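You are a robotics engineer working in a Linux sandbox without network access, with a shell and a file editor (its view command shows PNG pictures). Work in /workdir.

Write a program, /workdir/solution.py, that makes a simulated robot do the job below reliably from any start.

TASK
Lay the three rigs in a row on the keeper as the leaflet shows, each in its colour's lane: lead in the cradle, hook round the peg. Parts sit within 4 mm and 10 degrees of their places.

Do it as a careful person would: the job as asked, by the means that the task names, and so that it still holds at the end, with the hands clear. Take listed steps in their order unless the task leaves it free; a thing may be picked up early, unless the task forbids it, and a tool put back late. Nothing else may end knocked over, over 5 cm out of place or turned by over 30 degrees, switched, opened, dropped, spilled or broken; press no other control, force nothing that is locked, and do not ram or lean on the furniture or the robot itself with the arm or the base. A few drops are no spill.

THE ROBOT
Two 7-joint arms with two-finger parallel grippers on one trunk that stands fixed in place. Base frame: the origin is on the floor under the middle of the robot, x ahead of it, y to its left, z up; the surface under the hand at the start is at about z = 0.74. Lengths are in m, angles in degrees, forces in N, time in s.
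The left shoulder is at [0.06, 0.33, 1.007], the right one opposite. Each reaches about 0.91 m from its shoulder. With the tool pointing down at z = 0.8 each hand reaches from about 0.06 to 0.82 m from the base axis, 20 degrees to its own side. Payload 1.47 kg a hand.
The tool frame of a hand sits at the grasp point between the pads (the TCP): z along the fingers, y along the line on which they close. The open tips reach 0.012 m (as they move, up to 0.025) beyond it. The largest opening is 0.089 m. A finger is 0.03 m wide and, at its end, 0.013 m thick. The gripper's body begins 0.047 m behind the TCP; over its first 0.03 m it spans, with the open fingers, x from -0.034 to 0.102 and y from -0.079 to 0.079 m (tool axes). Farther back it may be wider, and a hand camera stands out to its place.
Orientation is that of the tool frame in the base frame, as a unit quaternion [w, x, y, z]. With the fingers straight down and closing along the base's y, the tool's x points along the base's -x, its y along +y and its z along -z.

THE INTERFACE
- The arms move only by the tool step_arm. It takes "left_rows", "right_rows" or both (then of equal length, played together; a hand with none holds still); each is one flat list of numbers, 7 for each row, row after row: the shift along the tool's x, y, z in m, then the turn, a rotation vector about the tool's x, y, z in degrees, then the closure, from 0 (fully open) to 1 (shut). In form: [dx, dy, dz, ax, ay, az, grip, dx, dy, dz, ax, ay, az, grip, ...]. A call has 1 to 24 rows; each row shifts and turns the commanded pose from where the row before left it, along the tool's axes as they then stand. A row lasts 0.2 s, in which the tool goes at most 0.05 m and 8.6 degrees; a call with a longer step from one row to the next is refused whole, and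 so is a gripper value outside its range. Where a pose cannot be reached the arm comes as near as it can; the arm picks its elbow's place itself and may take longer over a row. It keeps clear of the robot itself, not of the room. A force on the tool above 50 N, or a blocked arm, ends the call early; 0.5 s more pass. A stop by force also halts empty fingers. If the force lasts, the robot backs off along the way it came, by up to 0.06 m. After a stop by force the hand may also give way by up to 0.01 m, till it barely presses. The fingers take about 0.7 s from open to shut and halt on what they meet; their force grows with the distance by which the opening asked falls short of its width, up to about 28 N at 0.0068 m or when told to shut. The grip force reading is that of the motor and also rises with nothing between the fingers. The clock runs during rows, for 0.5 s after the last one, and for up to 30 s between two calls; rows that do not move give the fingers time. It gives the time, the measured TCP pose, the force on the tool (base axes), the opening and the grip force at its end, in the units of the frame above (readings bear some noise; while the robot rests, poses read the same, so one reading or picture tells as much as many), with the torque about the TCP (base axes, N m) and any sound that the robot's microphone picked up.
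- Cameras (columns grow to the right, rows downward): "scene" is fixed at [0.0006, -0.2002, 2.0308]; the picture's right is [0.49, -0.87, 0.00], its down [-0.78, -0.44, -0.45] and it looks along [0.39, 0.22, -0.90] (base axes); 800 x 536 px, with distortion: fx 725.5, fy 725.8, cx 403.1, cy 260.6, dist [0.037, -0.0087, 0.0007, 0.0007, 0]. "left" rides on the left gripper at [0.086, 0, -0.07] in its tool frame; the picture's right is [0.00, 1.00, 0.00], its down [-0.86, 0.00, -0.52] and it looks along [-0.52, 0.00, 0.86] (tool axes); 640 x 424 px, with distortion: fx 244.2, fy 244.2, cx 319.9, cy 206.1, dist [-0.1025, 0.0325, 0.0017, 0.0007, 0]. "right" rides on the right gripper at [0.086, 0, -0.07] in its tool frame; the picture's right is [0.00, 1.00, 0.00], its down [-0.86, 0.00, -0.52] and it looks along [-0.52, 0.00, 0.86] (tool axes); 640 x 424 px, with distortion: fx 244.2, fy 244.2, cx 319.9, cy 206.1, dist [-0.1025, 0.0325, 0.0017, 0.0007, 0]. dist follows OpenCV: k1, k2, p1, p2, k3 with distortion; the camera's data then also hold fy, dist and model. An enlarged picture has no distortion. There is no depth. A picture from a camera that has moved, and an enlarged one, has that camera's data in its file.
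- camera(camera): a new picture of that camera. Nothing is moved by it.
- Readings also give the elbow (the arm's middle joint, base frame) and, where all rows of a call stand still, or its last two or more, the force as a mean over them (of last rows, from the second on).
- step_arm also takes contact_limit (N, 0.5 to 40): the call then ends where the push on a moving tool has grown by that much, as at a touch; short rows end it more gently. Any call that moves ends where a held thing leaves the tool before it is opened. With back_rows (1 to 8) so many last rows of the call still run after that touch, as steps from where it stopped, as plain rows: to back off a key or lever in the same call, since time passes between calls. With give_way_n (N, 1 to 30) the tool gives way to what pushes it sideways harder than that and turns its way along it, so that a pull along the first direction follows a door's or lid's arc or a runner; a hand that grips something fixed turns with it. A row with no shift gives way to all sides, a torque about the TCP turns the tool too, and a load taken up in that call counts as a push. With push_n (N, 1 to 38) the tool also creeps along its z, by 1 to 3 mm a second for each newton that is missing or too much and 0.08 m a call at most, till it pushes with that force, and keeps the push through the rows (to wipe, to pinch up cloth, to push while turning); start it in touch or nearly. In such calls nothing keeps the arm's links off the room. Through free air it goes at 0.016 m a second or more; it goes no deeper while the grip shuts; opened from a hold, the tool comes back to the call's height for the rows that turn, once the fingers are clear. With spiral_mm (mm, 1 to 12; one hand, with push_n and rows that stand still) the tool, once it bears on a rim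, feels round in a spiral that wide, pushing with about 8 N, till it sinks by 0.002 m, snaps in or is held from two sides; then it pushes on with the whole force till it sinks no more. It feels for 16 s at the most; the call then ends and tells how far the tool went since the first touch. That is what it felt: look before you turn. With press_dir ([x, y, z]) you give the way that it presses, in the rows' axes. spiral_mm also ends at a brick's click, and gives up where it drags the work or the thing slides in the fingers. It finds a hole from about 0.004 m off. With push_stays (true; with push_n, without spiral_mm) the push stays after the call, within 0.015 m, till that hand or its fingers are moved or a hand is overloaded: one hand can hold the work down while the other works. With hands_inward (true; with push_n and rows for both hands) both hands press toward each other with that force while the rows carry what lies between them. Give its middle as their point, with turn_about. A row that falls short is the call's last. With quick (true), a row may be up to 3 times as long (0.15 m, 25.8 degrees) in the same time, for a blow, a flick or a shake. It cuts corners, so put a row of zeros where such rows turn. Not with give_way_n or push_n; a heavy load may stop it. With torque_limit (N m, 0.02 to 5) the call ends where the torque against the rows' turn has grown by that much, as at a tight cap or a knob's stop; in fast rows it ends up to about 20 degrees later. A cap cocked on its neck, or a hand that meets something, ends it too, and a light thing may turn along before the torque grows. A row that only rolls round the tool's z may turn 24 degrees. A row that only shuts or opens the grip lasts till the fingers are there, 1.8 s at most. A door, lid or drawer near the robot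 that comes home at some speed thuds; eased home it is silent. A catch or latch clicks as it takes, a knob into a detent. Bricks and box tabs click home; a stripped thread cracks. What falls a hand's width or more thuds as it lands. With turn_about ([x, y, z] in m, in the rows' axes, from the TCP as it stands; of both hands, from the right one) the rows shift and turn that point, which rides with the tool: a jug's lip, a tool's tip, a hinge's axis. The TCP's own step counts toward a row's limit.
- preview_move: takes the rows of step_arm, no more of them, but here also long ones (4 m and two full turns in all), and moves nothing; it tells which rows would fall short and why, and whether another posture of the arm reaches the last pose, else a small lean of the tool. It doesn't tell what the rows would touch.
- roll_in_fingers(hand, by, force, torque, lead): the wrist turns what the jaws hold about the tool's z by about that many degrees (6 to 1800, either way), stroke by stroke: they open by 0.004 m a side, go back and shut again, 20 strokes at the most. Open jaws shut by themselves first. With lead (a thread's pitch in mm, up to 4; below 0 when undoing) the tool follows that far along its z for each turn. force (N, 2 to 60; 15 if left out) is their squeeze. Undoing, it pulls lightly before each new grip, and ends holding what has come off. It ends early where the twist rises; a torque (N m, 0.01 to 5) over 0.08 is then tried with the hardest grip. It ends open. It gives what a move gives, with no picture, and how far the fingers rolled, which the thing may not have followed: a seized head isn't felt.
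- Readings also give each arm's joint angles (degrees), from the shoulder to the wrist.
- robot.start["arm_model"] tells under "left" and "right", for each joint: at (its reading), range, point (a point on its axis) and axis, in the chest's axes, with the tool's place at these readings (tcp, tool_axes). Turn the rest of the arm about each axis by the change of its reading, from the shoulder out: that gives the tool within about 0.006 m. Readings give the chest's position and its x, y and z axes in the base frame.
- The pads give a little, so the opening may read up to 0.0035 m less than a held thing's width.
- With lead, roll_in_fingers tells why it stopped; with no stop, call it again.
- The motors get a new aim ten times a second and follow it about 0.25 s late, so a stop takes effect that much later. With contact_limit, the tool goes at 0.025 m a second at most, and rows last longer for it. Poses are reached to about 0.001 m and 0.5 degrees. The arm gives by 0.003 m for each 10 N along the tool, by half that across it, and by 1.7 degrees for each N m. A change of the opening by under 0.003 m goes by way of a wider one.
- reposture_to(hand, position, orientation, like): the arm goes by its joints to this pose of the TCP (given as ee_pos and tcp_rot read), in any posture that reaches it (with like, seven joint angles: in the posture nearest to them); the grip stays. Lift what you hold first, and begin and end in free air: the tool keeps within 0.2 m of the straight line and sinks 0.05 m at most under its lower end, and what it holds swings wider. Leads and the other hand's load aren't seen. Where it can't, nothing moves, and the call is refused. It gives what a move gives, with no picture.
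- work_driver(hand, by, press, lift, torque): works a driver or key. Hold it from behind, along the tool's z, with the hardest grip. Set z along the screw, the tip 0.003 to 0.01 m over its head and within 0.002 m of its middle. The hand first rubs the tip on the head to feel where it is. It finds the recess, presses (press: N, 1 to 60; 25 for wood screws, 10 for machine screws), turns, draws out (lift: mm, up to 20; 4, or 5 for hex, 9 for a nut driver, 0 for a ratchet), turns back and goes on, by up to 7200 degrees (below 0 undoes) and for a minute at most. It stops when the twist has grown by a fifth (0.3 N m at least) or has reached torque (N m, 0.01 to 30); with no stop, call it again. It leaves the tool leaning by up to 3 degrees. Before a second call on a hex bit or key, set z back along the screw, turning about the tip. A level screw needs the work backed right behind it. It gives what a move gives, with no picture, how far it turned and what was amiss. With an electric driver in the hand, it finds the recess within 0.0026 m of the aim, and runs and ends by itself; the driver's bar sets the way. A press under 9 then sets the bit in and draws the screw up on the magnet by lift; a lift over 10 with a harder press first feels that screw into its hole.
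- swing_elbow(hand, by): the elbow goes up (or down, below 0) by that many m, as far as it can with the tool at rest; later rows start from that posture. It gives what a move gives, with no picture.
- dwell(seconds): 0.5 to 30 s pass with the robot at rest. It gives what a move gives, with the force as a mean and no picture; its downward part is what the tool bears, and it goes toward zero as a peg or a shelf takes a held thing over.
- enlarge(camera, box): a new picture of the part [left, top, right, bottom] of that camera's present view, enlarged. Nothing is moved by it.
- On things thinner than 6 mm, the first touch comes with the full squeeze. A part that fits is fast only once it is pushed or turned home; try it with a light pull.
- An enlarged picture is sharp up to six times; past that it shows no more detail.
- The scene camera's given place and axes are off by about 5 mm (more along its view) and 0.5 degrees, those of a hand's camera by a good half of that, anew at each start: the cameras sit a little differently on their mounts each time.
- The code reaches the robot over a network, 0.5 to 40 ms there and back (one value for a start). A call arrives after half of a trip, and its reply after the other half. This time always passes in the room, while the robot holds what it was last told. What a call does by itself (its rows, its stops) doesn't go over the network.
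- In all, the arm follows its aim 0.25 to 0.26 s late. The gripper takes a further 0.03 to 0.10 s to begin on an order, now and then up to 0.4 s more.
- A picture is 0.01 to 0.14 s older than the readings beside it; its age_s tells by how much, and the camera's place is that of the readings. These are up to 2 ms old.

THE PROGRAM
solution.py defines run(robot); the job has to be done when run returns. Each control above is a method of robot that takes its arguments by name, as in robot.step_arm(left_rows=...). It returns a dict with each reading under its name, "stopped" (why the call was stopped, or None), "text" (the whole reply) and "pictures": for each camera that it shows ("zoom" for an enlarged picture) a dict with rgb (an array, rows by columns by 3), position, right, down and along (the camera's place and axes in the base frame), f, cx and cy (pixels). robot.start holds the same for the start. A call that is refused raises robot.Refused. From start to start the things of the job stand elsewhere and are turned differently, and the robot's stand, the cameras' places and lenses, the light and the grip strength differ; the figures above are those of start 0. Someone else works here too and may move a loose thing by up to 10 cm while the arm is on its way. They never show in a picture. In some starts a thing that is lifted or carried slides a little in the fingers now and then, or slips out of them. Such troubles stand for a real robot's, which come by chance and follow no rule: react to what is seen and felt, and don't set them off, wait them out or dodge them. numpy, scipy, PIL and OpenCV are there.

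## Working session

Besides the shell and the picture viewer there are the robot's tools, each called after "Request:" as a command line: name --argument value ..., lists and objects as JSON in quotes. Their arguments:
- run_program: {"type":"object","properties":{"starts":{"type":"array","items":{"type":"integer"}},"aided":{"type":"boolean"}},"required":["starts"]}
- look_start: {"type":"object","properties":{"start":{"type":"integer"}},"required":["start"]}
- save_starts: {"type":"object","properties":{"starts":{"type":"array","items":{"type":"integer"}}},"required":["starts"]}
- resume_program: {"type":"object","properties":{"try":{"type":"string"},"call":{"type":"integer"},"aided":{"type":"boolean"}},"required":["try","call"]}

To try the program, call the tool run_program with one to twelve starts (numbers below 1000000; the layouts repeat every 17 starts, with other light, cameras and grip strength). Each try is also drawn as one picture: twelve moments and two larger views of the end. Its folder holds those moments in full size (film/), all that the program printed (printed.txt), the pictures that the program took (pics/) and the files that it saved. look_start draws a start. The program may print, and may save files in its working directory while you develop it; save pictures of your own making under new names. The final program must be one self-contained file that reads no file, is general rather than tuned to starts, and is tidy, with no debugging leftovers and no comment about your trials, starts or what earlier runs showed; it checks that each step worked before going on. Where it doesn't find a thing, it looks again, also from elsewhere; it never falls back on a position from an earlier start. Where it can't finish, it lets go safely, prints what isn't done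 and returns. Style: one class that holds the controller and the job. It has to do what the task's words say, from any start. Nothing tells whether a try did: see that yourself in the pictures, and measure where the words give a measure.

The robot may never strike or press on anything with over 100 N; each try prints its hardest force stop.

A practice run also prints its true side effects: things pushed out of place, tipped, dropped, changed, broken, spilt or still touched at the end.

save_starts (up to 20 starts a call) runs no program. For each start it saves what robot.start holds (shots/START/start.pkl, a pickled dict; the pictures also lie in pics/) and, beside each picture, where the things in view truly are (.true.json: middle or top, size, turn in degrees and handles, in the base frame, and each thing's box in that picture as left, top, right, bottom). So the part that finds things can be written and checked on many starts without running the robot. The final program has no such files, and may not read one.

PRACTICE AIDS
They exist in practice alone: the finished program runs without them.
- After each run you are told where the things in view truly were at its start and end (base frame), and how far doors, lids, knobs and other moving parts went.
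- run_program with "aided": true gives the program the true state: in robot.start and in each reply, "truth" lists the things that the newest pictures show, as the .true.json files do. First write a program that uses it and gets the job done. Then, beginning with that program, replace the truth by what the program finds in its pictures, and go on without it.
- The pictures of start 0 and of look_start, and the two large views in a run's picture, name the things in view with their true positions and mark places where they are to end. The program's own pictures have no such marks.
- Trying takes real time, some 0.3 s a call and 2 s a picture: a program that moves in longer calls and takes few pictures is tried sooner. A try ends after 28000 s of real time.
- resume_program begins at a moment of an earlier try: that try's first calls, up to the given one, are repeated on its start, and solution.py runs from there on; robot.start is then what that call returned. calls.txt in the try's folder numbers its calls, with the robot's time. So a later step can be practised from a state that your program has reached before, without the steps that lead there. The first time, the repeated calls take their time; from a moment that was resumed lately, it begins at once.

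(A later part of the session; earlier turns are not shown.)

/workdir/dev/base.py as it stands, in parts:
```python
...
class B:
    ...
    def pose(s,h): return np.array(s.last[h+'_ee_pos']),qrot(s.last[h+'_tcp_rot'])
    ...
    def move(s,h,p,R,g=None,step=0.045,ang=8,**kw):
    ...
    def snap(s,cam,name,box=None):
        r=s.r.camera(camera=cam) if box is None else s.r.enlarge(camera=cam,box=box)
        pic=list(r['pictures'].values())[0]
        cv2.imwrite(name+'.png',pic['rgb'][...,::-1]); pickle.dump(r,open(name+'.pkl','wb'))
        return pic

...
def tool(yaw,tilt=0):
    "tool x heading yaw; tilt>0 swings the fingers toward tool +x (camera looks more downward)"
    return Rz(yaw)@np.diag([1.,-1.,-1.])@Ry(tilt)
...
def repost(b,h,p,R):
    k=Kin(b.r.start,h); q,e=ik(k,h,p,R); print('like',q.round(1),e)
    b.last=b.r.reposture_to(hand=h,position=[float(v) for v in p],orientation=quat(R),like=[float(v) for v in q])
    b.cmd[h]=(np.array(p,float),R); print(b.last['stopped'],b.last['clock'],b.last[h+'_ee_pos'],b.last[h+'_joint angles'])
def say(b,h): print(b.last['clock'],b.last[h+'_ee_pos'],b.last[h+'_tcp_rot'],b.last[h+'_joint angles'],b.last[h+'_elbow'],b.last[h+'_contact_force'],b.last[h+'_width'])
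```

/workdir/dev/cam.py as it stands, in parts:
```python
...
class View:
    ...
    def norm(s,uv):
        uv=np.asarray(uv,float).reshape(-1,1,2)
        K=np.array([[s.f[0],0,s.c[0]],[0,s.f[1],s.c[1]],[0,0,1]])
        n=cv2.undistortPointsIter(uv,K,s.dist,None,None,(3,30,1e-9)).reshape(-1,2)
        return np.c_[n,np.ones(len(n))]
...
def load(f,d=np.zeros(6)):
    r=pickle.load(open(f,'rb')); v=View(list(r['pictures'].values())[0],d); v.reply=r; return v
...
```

View /workdir/pics/o.png

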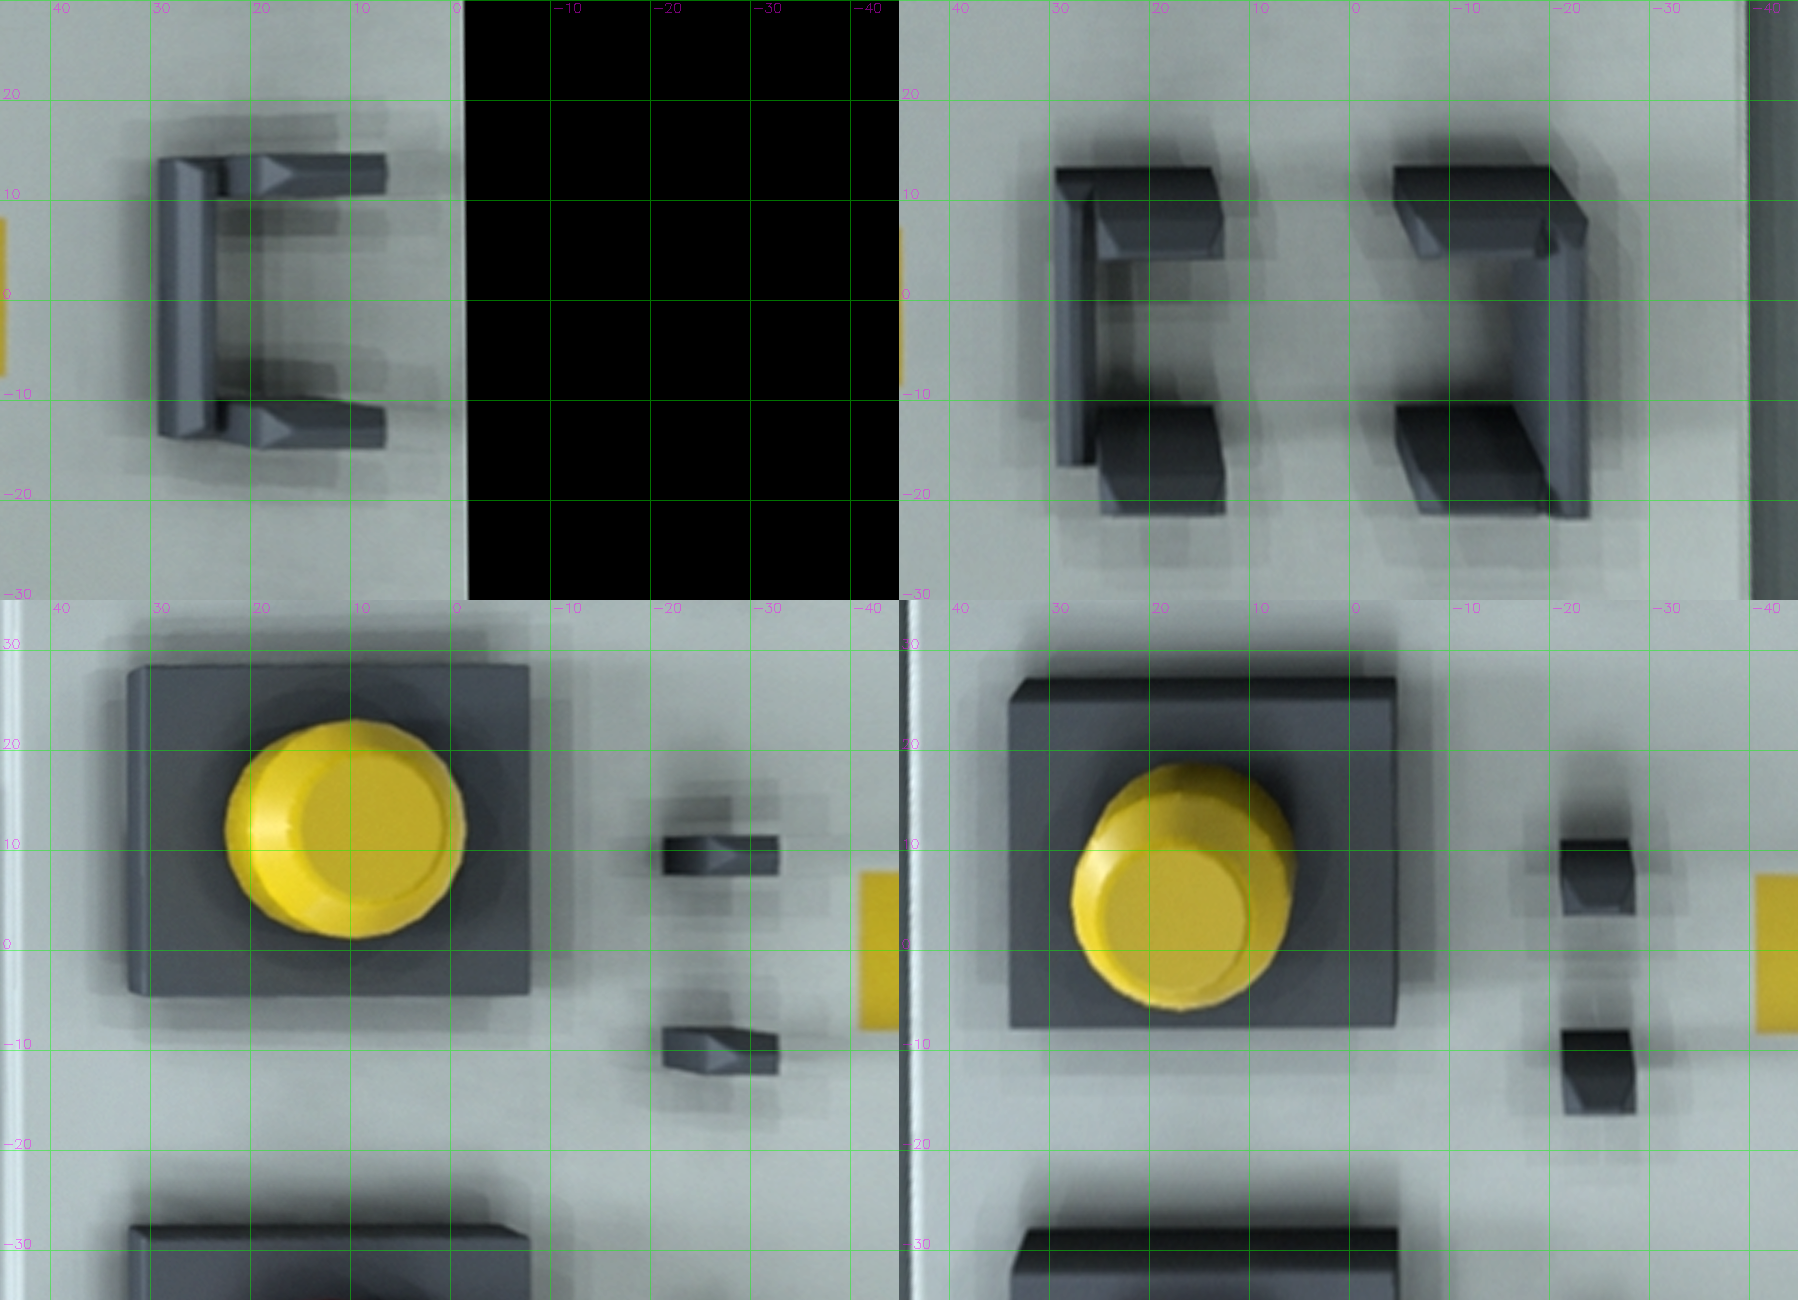

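```bash
cd /workdir; cat >> dev/base.py <<'EOF'
SH={'left':np.array([.06,.33]),'right':np.array([.06,-.33])}
def heading(h,p): d=np.array(p[:2])-SH[h]; return np.degrees(np.arctan2(d[1],d[0]))
def things(r): 
    t=r['truth']; t=t['things'] if isinstance(t,dict) else t
    return {x['name']:x for x in t}
CAMP=np.array([.086,0,-.07]); CAMR=np.array([[0,1,0],[-.857,0,-.515],[-.515,0,.857]]).T
def zbox(b,h,P,half):
    p,R=b.pose(h); q=(np.array(P)-(p+R@CAMP))@(R@CAMR); x,y=q[:2]/q[2]; r2=x*x+y*y; k=1-.1025*r2+.0325*r2*r2
    u,v=320+244*x*k,206+244*y*k; hh=max(36,244*half/q[2]); w=hh*640/424
    u=np.clip(u,w,640-w); v=np.clip(v,hh,424-hh)
    return [int(u-w),int(v-hh),int(u+w),int(v+hh)]
EOF
cat dev/base.py > solution.py; cat >> solution.py <<'EOF'
def run(robot):
    b=B(robot); T=things(robot.start)
    repost(b,'left',[0.30,0.52,1.08],tool(0))
    repost(b,'right',[0.42,-0.15,1.10],tool(90))
    b.move('right',[0.45,0.05,1.12],tool(90,15)); say(b,'right')
    b.snap('right','ov'); T.update(things(pickle.load(open('ov.pkl','rb'))))
    b.snap('right','ovz',[130,0,510,252])
    b.move('right',[0.45,-0.2,1.10],tool(90,15)); say(b,'right')
    b.snap('right','ov2'); T.update(things(pickle.load(open('ov2.pkl','rb'))))
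    pickle.dump(T,open('truth.pkl','wb'))
    K=np.array(T['rig keeper']['centre'])
    for i,(dy,yaw,z) in enumerate([(0.05,90,0.88),(0.05,0,0.88),(0.03,-90,0.88)]):
        b.move('right',[K[0],K[1]+dy,z],tool(yaw)); say(b,'right'); b.snap('right',f'k{i}')
    b.move('right',[0.42,-0.15,0.95],tool(20))
    items=[(n,np.array(t['centre'])) for n,t in T.items() if 'hook' in n or 'lead' in n]
    for h in ('right','left'):
        for n,c in items:
            near=np.linalg.norm(c[:2]-SH['right'])<0.66
            if near!=(h=='right'): continue
            hd=heading(h,c); nm=n.split()[0]+'_'+('hook' if 'hook' in n else 'lead')
            for j,a in enumerate((80,-80)):
                R=tool(hd+a); p=c+[0,0,0.095]-0.02*R[:,0]
                b.move(h,p,R); b.snap(h,f'{nm}{j}',zbox(b,h,c,0.05))
        if h=='right':
            b.move(h,b.cmd[h][0]+[0,0,0.1],b.cmd[h][1]); b.move(h,[0.35,-0.28,1.0],tool(0))
            b.move('left',[0.42,0.28,0.95],tool(0))
EOF
```

```text
(no output)
```

Request:
run_program --starts '[0,1,2,3,4,5,6,7,8]' --aided true

```text
start 0: the program ran to its end; ended at 79 s after 41 calls; force stops 0; side effects: none; picture: runs/005_start0/film.png
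truly, at the start (base frame, m): red beaded hook middle [0.518, 0.141, 0.754], turned 152.0 degrees; red lead weight middle [0.601, 0.083, 0.757], turned 146.0 degrees; yellow beaded hook middle [0.383, 0.306, 0.745], turned 51.0 degrees; yellow lead weight middle [0.532, 0.302, 0.748], turned 0.0 degrees; blue beaded hook middle [0.408, 0.132, 0.754], turned 141.0 degrees; blue lead weight middle [0.456, 0.037, 0.757], turned 64.0 degrees; blue rig braid middle [0.45, 0.097, 0.75]; yellow rig braid middle [0.471, 0.315, 0.741]; red rig braid middle [0.557, 0.109, 0.75]; rig parts board middle [0.52, 0.075, 0.747], turned -90.0 degrees; rig keeper middle [0.51, -0.28, 0.753], turned -90.0 degrees
truly, at the end (base frame, m): red beaded hook middle [0.518, 0.141, 0.754], turned 152.0 degrees; red lead weight middle [0.601, 0.083, 0.757], turned 146.0 degrees; yellow beaded hook middle [0.383, 0.306, 0.745], turned 51.0 degrees; yellow lead weight middle [0.532, 0.302, 0.748], turned 0.0 degrees; blue beaded hook middle [0.408, 0.132, 0.754], turned 141.0 degrees; blue lead weight middle [0.456, 0.037, 0.757], turned 64.0 degrees; yellow rig braid middle [0.471, 0.315, 0.741]; red rig braid middle [0.557, 0.109, 0.75]; blue rig braid middle [0.45, 0.097, 0.75]; rig parts board middle [0.52, 0.075, 0.747], turned -90.0 degrees; rig keeper middle [0.51, -0.28, 0.753], turned -90.0 degrees; rig leaflet middle [0.801, -0.089, 0.873], turned -85.0 degrees
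like [-38.4 -33.5   0.  128.6   0.   84.9 -38.4] 5.773159728050814e-14
None 3.2 [0.2998, 0.5201, 1.0803] [-37.3, -33.4, -0.8, 128.5, -0.4, 85.0, -37.8]
like [ 26.6 -14.4   0.  110.1  -0.   84.3 -63.4] 1.282668415925059e-10
None 5.5 [0.4204, -0.1497, 1.0998] [28.8, -14.4, -2.0, 110.1, -0.3, 84.2, -63.1]
short right [0.4497 0.052  1.1232] [0.45, 0.05, 1.12]
7.0 [0.4497, 0.052, 1.1232] [-0.093, 0.7, 0.703, 0.09] [34.6, 6.0, 5.5, 87.5, 11.2, 77.3, -51.8] [0.124, -0.28, 1.2922] [0.4, -1.1, 0.8] 0.0888
short right [ 0.4468 -0.2033  1.0967] [0.45, -0.2, 1.1]
8.9 [0.4468, -0.2033, 1.0967] [-0.092, 0.701, 0.701, 0.096] [21.1, -17.3, -9.6, 115.1, 12.3, 78.7, -80.2] [0.0273, -0.3526, 1.3024] [1.0, 0.1, -0.1] 0.0888
10.6 [0.5122, -0.2304, 0.8785] [0.0, 0.708, 0.706, 0.0] [19.9, 5.3, -7.6, 126.2, 0.9, 48.5, -78.0] [0.1371, -0.3105, 1.2927] [-0.3, -0.1, 0.4] 0.0888
13.6 [0.5118, -0.2296, 0.8802] [0.0, 1.0, -0.002, -0.001] [22.9, 5.2, -10.5, 126.0, 1.3, 49.0, 11.7] [0.1349, -0.3079, 1.2928] [-0.2, -1.0, 0.2] 0.0888
16.6 [0.5115, -0.2487, 0.8805] [-0.003, -0.705, 0.71, 0.002] [24.4, 4.7, -14.4, 126.6, 1.5, 49.3, 99.5] [0.1343, -0.3145, 1.2938] [0.3, 1.1, -0.5] 0.0888
short right [0.5335 0.1265 0.8459] [0.52969964 0.12477907 0.849     ]
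short right [0.4207 0.1172 0.852 ] [0.42164283 0.1173756  0.849     ]
short right [0.4652 0.0203 0.8548] [0.46684102 0.02019309 0.852     ]
short right [0.4427 0.0469 0.8517] [0.44006447 0.04908549 0.852     ]
stopped stopped in row 6 (right hand): the arm was blocked (forearm on something outside); the commanded pose is now the measured one
short right [ 0.3937 -0.1342  0.979 ] [0.35, -0.28, 1.0]
short left [0.5903 0.0646 0.8551] [0.58966048 0.06652532 0.852     ]
short left [0.6041 0.1033 0.8497] [0.60602099 0.10235948 0.852     ]
short left [0.4322 0.246  0.8423] [0.37807712 0.28661534 0.84      ]
short left [0.3787 0.3242 0.8411] [0.38099605 0.32589935 0.84      ]

start 1: the program ran to its end; ended at 83 s after 41 calls; force stops 0; side effects: none; picture: runs/005_start1/film.png
truly, at the start (base frame, m): red beaded hook middle [0.484, 0.247, 0.745], turned -12.0 degrees; red lead weight middle [0.713, 0.177, 0.748], turned -44.0 degrees; yellow beaded hook middle [0.352, 0.096, 0.755], turned -16.0 degrees; yellow lead weight middle [0.558, 0.215, 0.749], turned 16.0 degrees; blue beaded hook middle [0.5, -0.087, 0.754], turned 24.0 degrees; blue lead weight middle [0.362, -0.012, 0.748], turned -128.0 degrees; rig keeper middle [0.51, -0.33, 0.753], turned -90.0 degrees; rig leaflet middle [0.796, -0.262, 0.873], turned -85.0 degrees; blue rig braid middle [0.461, -0.032, 0.75]; rig parts board middle [0.52, 0.025, 0.747], turned -90.0 degrees
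truly, at the end (base frame, m): red beaded hook middle [0.484, 0.246, 0.745], turned -32.0 degrees; red lead weight middle [0.713, 0.177, 0.748], turned -44.0 degrees; yellow beaded hook middle [0.352, 0.096, 0.755], turned -16.0 degrees; yellow lead weight middle [0.558, 0.215, 0.749], turned 16.0 degrees; blue beaded hook middle [0.5, -0.087, 0.754], turned 24.0 degrees; blue lead weight middle [0.362, -0.012, 0.748], turned -128.0 degrees; red rig braid middle [0.608, 0.215, 0.742]; yellow rig braid middle [0.46, 0.15, 0.749]; rig parts board middle [0.52, 0.025, 0.747], turned -90.0 degrees; blue rig braid middle [0.461, -0.032, 0.75]; rig keeper middle [0.51, -0.33, 0.753], turned -90.0 degrees
like [-38.4 -33.5   0.  128.7  -0.   84.9 -38.4] 2.9309887850104133e-13
None 4.3 [0.3003, 0.5201, 1.0799] [-36.9, -33.7, -1.1, 128.8, -0.5, 84.6, -37.6]
like [ 26.6 -14.4   0.  110.2  -0.   84.3 -63.4] 1.3457845948749991e-10
None 7.0 [0.4198, -0.1497, 1.1001] [28.8, -14.5, -1.7, 110.3, -0.6, 84.2, -62.7]
9.3 [0.4498, 0.0499, 1.1197] [-0.094, 0.701, 0.701, 0.091] [34.4, 5.4, 5.4, 88.7, 11.3, 76.5, -51.9] [0.1247, -0.2801, 1.2942] [-0.7, -0.1, -0.5] 0.089
11.8 [0.4499, -0.1984, 1.1007] [-0.093, 0.702, 0.701, 0.09] [21.3, -16.1, -9.2, 113.2, 12.3, 79.7, -79.5] [0.0347, -0.3514, 1.3019] [0.4, -0.2, 0.6] 0.089
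14.3 [0.5101, -0.2796, 0.8802] [-0.001, 0.706, 0.708, -0.001] [17.3, 3.5, -11.0, 128.1, 0.9, 48.6, -84.5] [0.1289, -0.3192, 1.2976] [-0.1, 0.1, 0.1] 0.089
17.4 [0.5098, -0.2801, 0.8807] [-0.002, 1.0, 0.001, 0.0] [18.8, 3.3, -12.7, 128.3, 1.2, 48.5, 5.3] [0.1275, -0.3175, 1.2973] [0.0, 0.8, 0.6] 0.089
20.4 [0.51, -0.3001, 0.8812] [0.0, -0.706, 0.708, 0.0] [19.0, 3.0, -15.4, 128.7, 1.1, 48.4, 93.0] [0.1248, -0.322, 1.2957] [0.4, -0.5, -0.2] 0.089
stopped stopped in row 7 (right hand): the arm was blocked (forearm on something outside); the commanded pose is now the measured one
short right [ 0.348  -0.2137  0.982 ] [0.35, -0.28, 1.0]

start 2: the program ran to its end; ended at 82 s after 41 calls; force stops 0; side effects: none; picture: runs/005_start2/film.png
truly, at the start (base frame, m): red beaded hook middle [0.513, -0.115, 0.751], turned 146.0 degrees; red lead weight middle [0.558, 0.07, 0.748], turned -164.0 degrees; yellow beaded hook middle [0.35, 0.03, 0.754], turned -2.0 degrees; yellow lead weight middle [0.357, -0.115, 0.757], turned 31.0 degrees; blue beaded hook middle [0.562, 0.144, 0.745], turned 179.0 degrees; blue lead weight middle [0.525, -0.027, 0.748], turned 74.0 degrees; yellow rig braid middle [0.36, -0.059, 0.75]; blue rig braid middle [0.52, 0.052, 0.743]; rig parts board middle [0.372, 0.002, 0.747], turned -93.0 degrees; red rig braid middle [0.526, -0.002, 0.747]; rig leaflet middle [0.719, -0.201, 0.873], turned -90.0 degrees; rig keeper middle [0.36, -0.38, 0.753], turned -90.0 degrees
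truly, at the end (base frame, m): red beaded hook middle [0.513, -0.115, 0.751], turned 146.0 degrees; red lead weight middle [0.558, 0.07, 0.748], turned -164.0 degrees; yellow beaded hook middle [0.35, 0.03, 0.754], turned -2.0 degrees; yellow lead weight middle [0.357, -0.115, 0.757], turned 31.0 degrees; blue beaded hook middle [0.562, 0.144, 0.745], turned 179.0 degrees; blue lead weight middle [0.525, -0.027, 0.748], turned 74.0 degrees; blue rig braid middle [0.52, 0.052, 0.743]; red rig braid middle [0.526, -0.002, 0.747]; rig parts board middle [0.372, 0.002, 0.747], turned -93.0 degrees; rig keeper middle [0.36, -0.38, 0.753], turned -90.0 degrees; yellow rig braid middle [0.36, -0.059, 0.75]; rig leaflet middle [0.719, -0.201, 0.873], turned -90.0 degrees
like [-38.4 -33.5   0.  128.7  -0.   84.9 -38.4] 2.9753977059954195e-13
None 3.3 [0.3003, 0.5202, 1.08] [-37.2, -33.3, -0.9, 128.5, -0.4, 85.0, -37.9]
like [ 26.6 -14.4   0.  110.1   0.   84.3 -63.4] 1.3319345626428003e-10
None 5.5 [0.42, -0.1507, 1.1001] [28.6, -14.5, -1.6, 110.3, -0.6, 84.2, -62.8]
short right [0.4467 0.0485 1.12  ] [0.45, 0.05, 1.12]
7.8 [0.4467, 0.0485, 1.12] [-0.093, 0.7, 0.702, 0.092] [34.3, 4.8, 5.5, 89.5, 11.4, 76.4, -52.1] [0.1191, -0.2812, 1.2954] [0.2, 0.0, -0.6] 0.0889
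short right [ 0.4509 -0.1973  1.0953] [0.45, -0.2, 1.1]
10.4 [0.4509, -0.1973, 1.0953] [-0.091, 0.701, 0.702, 0.092] [21.3, -16.0, -9.1, 114.2, 12.3, 78.6, -79.7] [0.0381, -0.3456, 1.3023] [0.4, -1.3, -0.5] 0.0889
short right [ 0.357  -0.3256  0.8858] [np.float64(0.36), np.float64(-0.33), 0.88]
12.2 [0.357, -0.3256, 0.8858] [0.0, 0.708, 0.707, 0.0] [11.5, -28.8, -10.8, 157.6, -6.7, 51.0, -83.6] [-0.0316, -0.3615, 1.2891] [-0.1, 0.9, 0.0] 0.0889
short right [ 0.3645 -0.3337  0.8782] [np.float64(0.36), np.float64(-0.33), 0.88]
15.1 [0.3645, -0.3337, 0.8782] [-0.002, 1.0, -0.003, -0.001] [-5.1, -25.6, 4.4, 157.0, 2.8, 48.7, -2.7] [-0.0171, -0.3193, 1.2934] [-1.2, 0.4, 0.1] 0.0889
18.1 [0.3603, -0.351, 0.8802] [-0.001, 0.708, -0.706, 0.001] [-24.3, -28.5, 20.7, 157.4, 12.7, 50.1, 75.7] [-0.02, -0.2735, 1.2886] [-0.3, -0.6, -0.2] 0.0889
short right [ 0.3409 -0.1023  0.8557] [ 0.34263723 -0.10108199  0.852     ]

start 3: the program ran to its end; ended at 81 s after 41 calls; force stops 0; side effects: none; picture: runs/005_start3/film.png
truly, at the start (base frame, m): red beaded hook middle [0.622, 0.249, 0.753], turned -145.0 degrees; red lead weight middle [0.668, 0.096, 0.748], turned -60.0 degrees; yellow beaded hook middle [0.328, 0.077, 0.745], turned -132.0 degrees; yellow lead weight middle [0.467, 0.038, 0.757], turned 24.0 degrees; blue beaded hook middle [0.392, 0.073, 0.754], turned -169.0 degrees; blue lead weight middle [0.407, 0.037, 0.758], turned 93.0 degrees; rig keeper middle [0.46, -0.28, 0.753], turned -90.0 degrees; blue rig braid middle [0.421, 0.071, 0.751]; yellow rig braid middle [0.374, 0.064, 0.748]; rig parts board middle [0.506, 0.083, 0.747], turned -95.0 degrees; rig leaflet middle [0.834, -0.081, 0.873], turned -96.0 degrees; red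 rig braid middle [0.627, 0.176, 0.75]
truly, at the end (base frame, m): red beaded hook middle [0.622, 0.249, 0.753], turned -145.0 degrees; red lead weight middle [0.668, 0.096, 0.748], turned -60.0 degrees; yellow beaded hook middle [0.328, 0.077, 0.745], turned -132.0 degrees; yellow lead weight middle [0.467, 0.038, 0.757], turned 24.0 degrees; blue beaded hook middle [0.392, 0.073, 0.754], turned -169.0 degrees; blue lead weight middle [0.407, 0.037, 0.758], turned 93.0 degrees; red rig braid middle [0.627, 0.176, 0.75]; rig parts board middle [0.506, 0.083, 0.747], turned -95.0 degrees; rig leaflet middle [0.834, -0.081, 0.873], turned -96.0 degrees; blue rig braid middle [0.421, 0.071, 0.751]; rig keeper middle [0.46, -0.28, 0.753], turned -90.0 degrees; yellow rig braid middle [0.374, 0.064, 0.748]
like [-38.4 -33.5   0.  128.6   0.   84.9 -38.4] 1.3988810110276972e-13
None 3.1 [0.2998, 0.5199, 1.0802] [-36.3, -33.8, -1.5, 128.9, -0.8, 84.7, -37.4]
like [ 26.6 -14.4   0.  110.1  -0.   84.3 -63.4] 1.3305412327468957e-10
None 5.6 [0.4204, -0.1503, 1.1002] [27.5, -14.5, -0.7, 110.2, -0.4, 84.1, -63.2]
7.9 [0.4499, 0.051, 1.1202] [-0.094, 0.702, 0.7, 0.091] [33.3, 5.7, 6.6, 88.4, 11.2, 76.6, -51.7] [0.1249, -0.2806, 1.2933] [0.3, -0.1, -0.4] 0.0887
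10.4 [0.4495, -0.1996, 1.1005] [-0.093, 0.702, 0.701, 0.091] [20.1, -16.1, -8.3, 113.3, 12.5, 79.9, -79.8] [0.0331, -0.3475, 1.302] [0.2, 0.7, -0.6] 0.0887
12.8 [0.4603, -0.2307, 0.879] [0.001, 0.707, 0.707, 0.001] [18.6, -3.8, -4.6, 136.9, -0.5, 46.8, -75.7] [0.0906, -0.3219, 1.3022] [-0.1, 0.4, -0.1] 0.0887
15.7 [0.46, -0.2297, 0.8811] [0.001, 1.0, 0.0, -0.002] [14.8, -3.9, -0.7, 136.5, -0.2, 47.6, 14.2] [0.0926, -0.3228, 1.304] [0.3, -0.3, 0.1] 0.0887
18.7 [0.4602, -0.2496, 0.8807] [-0.001, 0.707, -0.707, -0.001] [9.4, -4.7, 1.8, 137.5, 0.5, 47.2, 100.9] [0.0846, -0.3232, 1.3052] [0.1, -0.3, 0.5] 0.0887
stopped stopped in row 6 (right hand): the arm was blocked (forearm on something outside); the commanded pose is now the measured one
short right [ 0.3676 -0.134   0.978 ] [0.35, -0.28, 1.0]

start 4: the program ran to its end; ended at 74 s after 41 calls; force stops 0; side effects: none; picture: runs/005_start4/film.png
truly, at the start (base frame, m): red beaded hook middle [0.52, 0.117, 0.749], turned -33.0 degrees; red lead weight middle [0.555, -0.035, 0.748], turned 16.0 degrees; yellow beaded hook middle [0.214, 0.14, 0.749], turned 173.0 degrees; yellow lead weight middle [0.349, 0.251, 0.748], turned -8.0 degrees; blue beaded hook middle [0.303, 0.165, 0.754], turned -94.0 degrees; blue lead weight middle [0.354, 0.071, 0.758], turned -131.0 degrees; blue rig braid middle [0.352, 0.1, 0.751]; rig parts board middle [0.37, 0.075, 0.747], turned -90.0 degrees; rig keeper middle [0.36, -0.28, 0.753], turned -90.0 degrees; red rig braid middle [0.505, 0.031, 0.749]; yellow rig braid middle [0.255, 0.203, 0.747]; rig leaflet middle [0.735, -0.094, 0.873], turned -95.0 degrees
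truly, at the end (base frame, m): red beaded hook middle [0.52, 0.117, 0.749], turned -33.0 degrees; red lead weight middle [0.555, -0.035, 0.748], turned 16.0 degrees; yellow beaded hook middle [0.214, 0.14, 0.749], turned 173.0 degrees; yellow lead weight middle [0.349, 0.251, 0.748], turned -8.0 degrees; blue beaded hook middle [0.303, 0.165, 0.754], turned -94.0 degrees; blue lead weight middle [0.354, 0.071, 0.758], turned -131.0 degrees; rig keeper middle [0.36, -0.28, 0.753], turned -90.0 degrees; yellow rig braid middle [0.255, 0.203, 0.747]; blue rig braid middle [0.352, 0.1, 0.751]; rig parts board middle [0.37, 0.075, 0.747], turned -90.0 degrees; red rig braid middle [0.505, 0.031, 0.749]
like [-38.4 -33.5   0.  128.6   0.   84.9 -38.4] 1.4432899320127035e-13
None 3.2 [0.2999, 0.5205, 1.0799] [-36.3, -33.5, -1.5, 128.6, -0.9, 84.9, -37.2]
like [ 26.6 -14.4   0.  110.1  -0.   84.3 -63.4] 1.3186618463834066e-10
None 5.8 [0.4202, -0.1498, 1.0998] [25.0, -14.1, 1.3, 109.9, 0.4, 84.6, -63.9]
7.3 [0.4492, 0.0498, 1.1207] [-0.09, 0.702, 0.701, 0.09] [31.3, 5.5, 9.0, 88.5, 10.5, 76.6, -51.3] [0.1263, -0.2814, 1.2928] [0.0, -0.7, -0.4] 0.0885
9.1 [0.4509, -0.2007, 1.1005] [-0.091, 0.702, 0.701, 0.092] [17.9, -16.1, -6.7, 113.4, 13.0, 79.6, -80.4] [0.0296, -0.344, 1.3033] [0.4, 0.3, 0.7] 0.0885
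10.8 [0.3612, -0.2319, 0.8785] [0.0, 0.707, 0.707, 0.001] [18.4, -22.9, -0.3, 155.0, -0.1, 47.8, -71.9] [-0.0041, -0.3483, 1.2964] [-0.9, -0.9, 0.2] 0.0885
13.8 [0.3604, -0.2294, 0.8806] [-0.001, 1.0, -0.002, 0.001] [3.5, -24.0, 15.3, 154.7, 8.2, 48.7, 12.3] [-0.0128, -0.321, 1.2977] [0.0, -0.6, -0.4] 0.0885
16.7 [0.3599, -0.2503, 0.8803] [-0.002, 0.707, -0.707, 0.001] [-13.5, -27.8, 28.8, 155.6, 17.1, 50.3, 91.3] [-0.0263, -0.281, 1.2882] [1.0, -0.2, -0.2] 0.0885
short right [0.3195 0.0877 0.8422] [0.23163565 0.13056687 0.844     ]
short right [0.3024 0.0959 0.8438] [0.19420159 0.1428325  0.844     ]
short right [0.3157 0.1277 0.8445] [0.36508822 0.23911854 0.843     ]
short right [ 0.3493 -0.2819  0.9969] [0.35, -0.28, 1.0]

start 5: the program ran to its end; ended at 82 s after 41 calls; force stops 0; side effects: none; picture: runs/005_start5/film.png
truly, at the start (base frame, m): red beaded hook middle [0.378, 0.147, 0.754], turned 139.0 degrees; red lead weight middle [0.451, 0.034, 0.757], turned 177.0 degrees; yellow beaded hook middle [0.349, 0.243, 0.745], turned 1.0 degrees; yellow lead weight middle [0.526, 0.132, 0.748], turned -119.0 degrees; blue beaded hook middle [0.287, 0.153, 0.754], turned 73.0 degrees; blue lead weight middle [0.354, 0.017, 0.758], turned 129.0 degrees; rig parts board middle [0.339, 0.065, 0.747], turned -89.0 degrees; red rig braid middle [0.409, 0.095, 0.75]; blue rig braid middle [0.334, 0.087, 0.75]; yellow rig braid middle [0.466, 0.207, 0.743]; rig leaflet middle [0.722, -0.117, 0.873], turned -98.0 degrees; rig keeper middle [0.36, -0.33, 0.753], turned -90.0 degrees
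truly, at the end (base frame, m): red beaded hook middle [0.378, 0.147, 0.754], turned 139.0 degrees; red lead weight middle [0.451, 0.034, 0.757], turned 177.0 degrees; yellow beaded hook middle [0.349, 0.243, 0.745], turned 1.0 degrees; yellow lead weight middle [0.526, 0.132, 0.748], turned -119.0 degrees; blue beaded hook middle [0.287, 0.153, 0.754], turned 73.0 degrees; blue lead weight middle [0.354, 0.017, 0.758], turned 129.0 degrees; yellow rig braid middle [0.466, 0.207, 0.743]; rig keeper middle [0.36, -0.33, 0.753], turned -90.0 degrees; red rig braid middle [0.409, 0.095, 0.75]; blue rig braid middle [0.334, 0.087, 0.75]; rig parts board middle [0.339, 0.065, 0.747], turned -89.0 degrees; rig leaflet middle [0.722, -0.117, 0.873], turned -98.0 degrees
like [-38.3 -33.5   0.  128.7  -0.   84.9 -38.3] 1.532107773982716e-13
None 4.7 [0.3001, 0.52, 1.0798] [-37.1, -33.5, -0.9, 128.7, -0.4, 84.8, -38.0]
like [ 26.5 -14.4   0.  110.2  -0.   84.3 -63.5] 1.2911782754088108e-10
None 6.9 [0.4204, -0.1501, 1.0998] [22.8, -14.4, 3.2, 110.1, 0.8, 84.3, -64.3]
8.4 [0.4483, 0.0504, 1.1208] [-0.092, 0.702, 0.7, 0.092] [29.4, 5.3, 11.0, 88.8, 10.5, 76.4, -51.1] [0.1259, -0.2818, 1.2932] [-0.1, 0.1, 0.7] 0.0887
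10.3 [0.4511, -0.2, 1.0988] [-0.092, 0.702, 0.7, 0.094] [20.6, -16.2, -9.0, 113.8, 12.5, 79.1, -79.9] [0.034, -0.35, 1.3011] [-0.5, -0.4, 0.4] 0.0887
12.3 [0.3606, -0.2807, 0.8784] [0.001, 0.706, 0.708, -0.001] [14.9, -25.7, -5.7, 157.0, -3.4, 48.6, -78.2] [-0.0163, -0.3565, 1.2975] [-0.3, -0.8, 0.0] 0.0887
15.3 [0.3595, -0.2804, 0.8798] [-0.002, 1.0, -0.002, -0.001] [-0.8, -26.4, 10.4, 157.0, 6.3, 49.2, 4.5] [-0.0237, -0.3205, 1.2911] [-0.6, -0.8, 0.9] 0.0887
18.2 [0.359, -0.3001, 0.8796] [0.001, -0.706, 0.708, -0.001] [-18.5, -29.2, 24.8, 157.3, 15.4, 50.5, 83.7] [-0.0287, -0.2768, 1.2871] [-1.6, 0.0, 0.2] 0.0887
short right [0.3892 0.168  0.8461] [0.36502201 0.2310294  0.84      ]
short right [0.3655 0.1425 0.8487] [0.30334842 0.14147918 0.849     ]
short right [0.2833 0.1549 0.8489] [0.26769716 0.15823454 0.849     ]

start 6: the program ran to its end; ended at 80 s after 41 calls; force stops 0; side effects: none; picture: runs/005_start6/film.png
truly, at the start (base frame, m): red beaded hook middle [0.6, 0.012, 0.745], turned 135.0 degrees; red lead weight middle [0.559, 0.136, 0.748], turned 29.0 degrees; yellow beaded hook middle [0.269, 0.207, 0.756], turned -86.0 degrees; yellow lead weight middle [0.285, 0.093, 0.758], turned 11.0 degrees; blue beaded hook middle [0.385, 0.104, 0.754], turned 151.0 degrees; blue lead weight middle [0.306, 0.041, 0.757], turned -64.0 degrees; rig keeper middle [0.36, -0.28, 0.753], turned -90.0 degrees; blue rig braid middle [0.36, 0.078, 0.75]; rig parts board middle [0.357, 0.096, 0.747], turned -93.0 degrees; rig leaflet middle [0.747, -0.111, 0.873], turned -95.0 degrees; yellow rig braid middle [0.273, 0.109, 0.75]; red rig braid middle [0.566, 0.074, 0.741]
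truly, at the end (base frame, m): red beaded hook middle [0.571, 0.009, 0.745], turned -68.0 degrees; red lead weight middle [0.559, 0.136, 0.748], turned 29.0 degrees; yellow beaded hook middle [0.269, 0.207, 0.756], turned -86.0 degrees; yellow lead weight middle [0.285, 0.093, 0.758], turned 11.0 degrees; blue beaded hook middle [0.385, 0.104, 0.754], turned 151.0 degrees; blue lead weight middle [0.306, 0.041, 0.757], turned -64.0 degrees; red rig braid middle [0.564, 0.054, 0.742]; rig parts board middle [0.357, 0.096, 0.747], turned -93.0 degrees; blue rig braid middle [0.36, 0.078, 0.75]; yellow rig braid middle [0.273, 0.109, 0.75]; rig leaflet middle [0.747, -0.111, 0.873], turned -95.0 degrees; rig keeper middle [0.36, -0.28, 0.753], turned -90.0 degrees
like [-38.4 -33.5   0.  128.6  -0.   84.8 -38.4] 2.4646951146678475e-13
None 3.2 [0.2996, 0.5202, 1.0796] [-36.5, -33.7, -1.3, 128.9, -0.8, 84.7, -37.5]
like [ 26.6 -14.4   0.  110.1   0.   84.3 -63.4] 1.3069156867828724e-10
None 6.0 [0.4201, -0.1501, 1.1005] [25.1, -14.5, 1.2, 110.2, 0.4, 84.1, -63.6]
8.3 [0.4512, 0.0492, 1.1203] [-0.093, 0.701, 0.7, 0.092] [31.2, 5.6, 8.7, 88.6, 11.0, 76.4, -51.9] [0.1265, -0.2845, 1.2924] [0.1, 0.3, -0.3] 0.0886
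11.0 [0.4503, -0.1985, 1.0996] [-0.093, 0.702, 0.701, 0.092] [18.1, -16.0, -6.6, 113.4, 13.1, 79.6, -80.3] [0.0322, -0.344, 1.3027] [0.4, -0.3, -0.7] 0.0886
13.6 [0.3608, -0.2296, 0.8803] [-0.002, 0.707, 0.708, 0.002] [18.8, -23.1, -0.5, 154.8, 0.1, 48.2, -71.8] [-0.0024, -0.3521, 1.2986] [-0.2, 0.6, 0.8] 0.0886
16.6 [0.3606, -0.2297, 0.8807] [0.0, 1.0, 0.001, -0.001] [3.8, -23.7, 14.9, 154.5, 7.9, 48.9, 12.1] [-0.0101, -0.32, 1.2958] [-0.1, 0.1, -0.5] 0.0886
19.6 [0.3597, -0.2498, 0.8805] [0.002, -0.707, 0.708, -0.001] [-13.1, -27.8, 28.5, 155.6, 16.8, 50.3, 91.8] [-0.0272, -0.2842, 1.2886] [0.7, -0.1, 0.0] 0.0886
short right [0.3806 0.1419 0.8484] [0.28609535 0.19661978 0.851     ]
short right [0.2595 0.2045 0.8487] [0.24938538 0.21090727 0.851     ]
stopped stopped in row 4 (right hand): the arm was blocked (forearm on something outside); the commanded pose is now the measured one
short right [ 0.3068 -0.0332  0.9659] [0.35, -0.28, 1.0]

start 7: the program ran to its end; ended at 82 s after 41 calls; force stops 0; side effects: none; picture: runs/005_start7/film.png
truly, at the start (base frame, m): red beaded hook middle [0.541, 0.171, 0.754], turned -140.0 degrees; red lead weight middle [0.596, 0.085, 0.757], turned -20.0 degrees; yellow beaded hook middle [0.342, 0.203, 0.745], turned 134.0 degrees; yellow lead weight middle [0.439, 0.095, 0.757], turned -145.0 degrees; blue beaded hook middle [0.464, 0.178, 0.754], turned -36.0 degrees; blue lead weight middle [0.46, 0.04, 0.757], turned -151.0 degrees; rig keeper middle [0.51, -0.28, 0.753], turned -90.0 degrees; yellow rig braid middle [0.385, 0.159, 0.745]; blue rig braid middle [0.51, 0.097, 0.75]; rig parts board middle [0.539, 0.097, 0.747], turned -91.0 degrees; red rig braid middle [0.558, 0.11, 0.75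]
truly, at the end (base frame, m): red beaded hook middle [0.541, 0.171, 0.754], turned -140.0 degrees; red lead weight middle [0.596, 0.085, 0.757], turned -20.0 degrees; yellow beaded hook middle [0.342, 0.203, 0.745], turned 134.0 degrees; yellow lead weight middle [0.439, 0.095, 0.757], turned -145.0 degrees; blue beaded hook middle [0.464, 0.178, 0.754], turned -36.0 degrees; blue lead weight middle [0.46, 0.04, 0.757], turned -151.0 degrees; red rig braid middle [0.558, 0.11, 0.75]; rig parts board middle [0.539, 0.097, 0.747], turned -91.0 degrees; blue rig braid middle [0.51, 0.097, 0.75]; yellow rig braid middle [0.385, 0.159, 0.745]; rig keeper middle [0.51, -0.28, 0.753], turned -90.0 degrees; rig leaflet middle [0.901, -0.118, 0.873], turned -86.0 degrees
like [-38.4 -33.5   0.  128.6   0.   84.9 -38.4] 2.042810365310288e-13
None 3.3 [0.2993, 0.5203, 1.0794] [-37.1, -33.6, -1.0, 128.7, -0.4, 84.8, -37.8]
like [ 26.6 -14.4   0.  110.1  -0.   84.3 -63.4] 1.2635947843619988e-10
None 5.7 [0.4204, -0.1503, 1.1001] [26.3, -14.6, 0.1, 110.4, 0.2, 83.9, -63.6]
7.9 [0.4501, 0.0502, 1.1197] [-0.092, 0.7, 0.702, 0.091] [32.4, 5.6, 7.6, 88.5, 11.0, 76.6, -52.0] [0.123, -0.2776, 1.2902] [-0.4, -0.5, -0.2] 0.0888
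10.5 [0.451, -0.1991, 1.0992] [-0.092, 0.702, 0.7, 0.092] [19.2, -15.9, -7.5, 113.4, 12.8, 79.5, -80.1] [0.0342, -0.3463, 1.3017] [0.1, 0.5, 0.1] 0.0888
13.0 [0.5111, -0.2292, 0.8807] [-0.001, 0.706, 0.708, -0.001] [18.0, 5.0, -5.5, 126.2, 0.7, 49.0, -78.0] [0.1334, -0.307, 1.2964] [-0.5, 0.4, -0.1] 0.0888
15.9 [0.51, -0.2301, 0.8807] [-0.001, 1.0, -0.003, 0.001] [20.7, 4.7, -8.3, 126.7, 1.1, 48.6, 12.0] [0.1336, -0.3112, 1.2957] [0.1, -0.1, 0.0] 0.0888
18.9 [0.5098, -0.2498, 0.88] [0.001, -0.706, 0.708, -0.001] [22.0, 4.0, -11.9, 127.6, 1.0, 48.3, 99.5] [0.1284, -0.3113, 1.2962] [1.0, -0.2, -0.5] 0.0888
stopped stopped in row 6 (right hand): the arm was blocked (forearm on something outside); the commanded pose is now the measured one
short right [ 0.3911 -0.1302  0.9778] [0.35, -0.28, 1.0]
short left [0.5843 0.0668 0.8546] [0.58465329 0.06853027 0.852     ]

start 8: the program ran to its end; ended at 80 s after 41 calls; force stops 0; side effects: none; picture: runs/005_start8/film.png
truly, at the start (base frame, m): red beaded hook middle [0.467, 0.138, 0.754], turned 157.0 degrees; red lead weight middle [0.547, 0.087, 0.757], turned -61.0 degrees; yellow beaded hook middle [0.632, 0.215, 0.745], turned 125.0 degrees; yellow lead weight middle [0.479, 0.2, 0.757], turned -168.0 degrees; blue beaded hook middle [0.385, 0.203, 0.754], turned 77.0 degrees; blue lead weight middle [0.449, 0.069, 0.757], turned 4.0 degrees; yellow rig braid middle [0.565, 0.216, 0.748]; blue rig braid middle [0.423, 0.15, 0.75]; red rig braid middle [0.501, 0.112, 0.75]; rig parts board middle [0.47, 0.101, 0.747], turned -83.0 degrees; rig keeper middle [0.46, -0.28, 0.753], turned -90.0 degrees
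truly, at the end (base frame, m): red beaded hook middle [0.467, 0.138, 0.754], turned 157.0 degrees; red lead weight middle [0.547, 0.087, 0.757], turned -61.0 degrees; yellow beaded hook middle [0.632, 0.215, 0.745], turned 125.0 degrees; yellow lead weight middle [0.479, 0.2, 0.757], turned -168.0 degrees; blue beaded hook middle [0.385, 0.203, 0.754], turned 77.0 degrees; blue lead weight middle [0.449, 0.069, 0.757], turned 4.0 degrees; yellow rig braid middle [0.565, 0.216, 0.748]; blue rig braid middle [0.423, 0.15, 0.75]; red rig braid middle [0.501, 0.112, 0.75]; rig parts board middle [0.47, 0.101, 0.747], turned -83.0 degrees; rig keeper middle [0.46, -0.28, 0.753], turned -90.0 degrees
like [-38.3 -33.5   0.  128.7   0.   84.8 -38.3] 1.7319479184152442e-13
None 3.2 [0.3001, 0.52, 1.0804] [-36.8, -33.4, -1.0, 128.5, -0.7, 85.0, -37.6]
like [ 26.5 -14.4   0.  110.2   0.   84.3 -63.5] 1.3501755269373916e-10
None 5.4 [0.4202, -0.1499, 1.1003] [22.7, -14.5, 3.4, 110.2, 0.8, 84.1, -64.1]
7.0 [0.45, 0.0497, 1.122] [-0.092, 0.703, 0.699, 0.091] [29.2, 5.7, 11.1, 88.1, 10.5, 76.9, -51.2] [0.1271, -0.2804, 1.2922] [0.8, -1.3, 0.1] 0.0889
8.8 [0.4498, -0.2, 1.0995] [-0.093, 0.702, 0.7, 0.092] [20.4, -16.2, -8.7, 113.6, 12.6, 79.6, -79.9] [0.0315, -0.3477, 1.3039] [0.4, 0.7, -1.1] 0.0889
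10.4 [0.4603, -0.2306, 0.8807] [-0.001, 0.708, 0.706, 0.001] [18.8, -3.9, -4.9, 136.6, -0.4, 47.3, -75.7] [0.0914, -0.3202, 1.3043] [-0.6, -0.8, 0.3] 0.0889
13.4 [0.4598, -0.2296, 0.88] [0.0, 1.0, 0.001, -0.001] [15.2, -3.8, -1.1, 136.6, -0.1, 47.3, 14.1] [0.0908, -0.3211, 1.3052] [-1.1, 0.0, -1.1] 0.0889
16.4 [0.4593, -0.2505, 0.88] [-0.001, 0.708, -0.706, 0.0] [9.7, -4.9, 1.5, 137.9, 0.3, 46.9, 100.8] [0.0881, -0.3243, 1.3005] [-0.5, 0.4, -0.1] 0.0889
short right [0.4324 0.0811 0.9558] [0.43247271 0.08026272 0.952     ]
stopped stopped in row 7 (right hand): the arm was blocked (forearm on something outside); the commanded pose is now the measured one
short right [ 0.3817 -0.1417  0.9796] [0.35, -0.28, 1.0]
short left [0.6227 0.1953 0.8376] [0.62471296 0.19637477 0.84      ]
```

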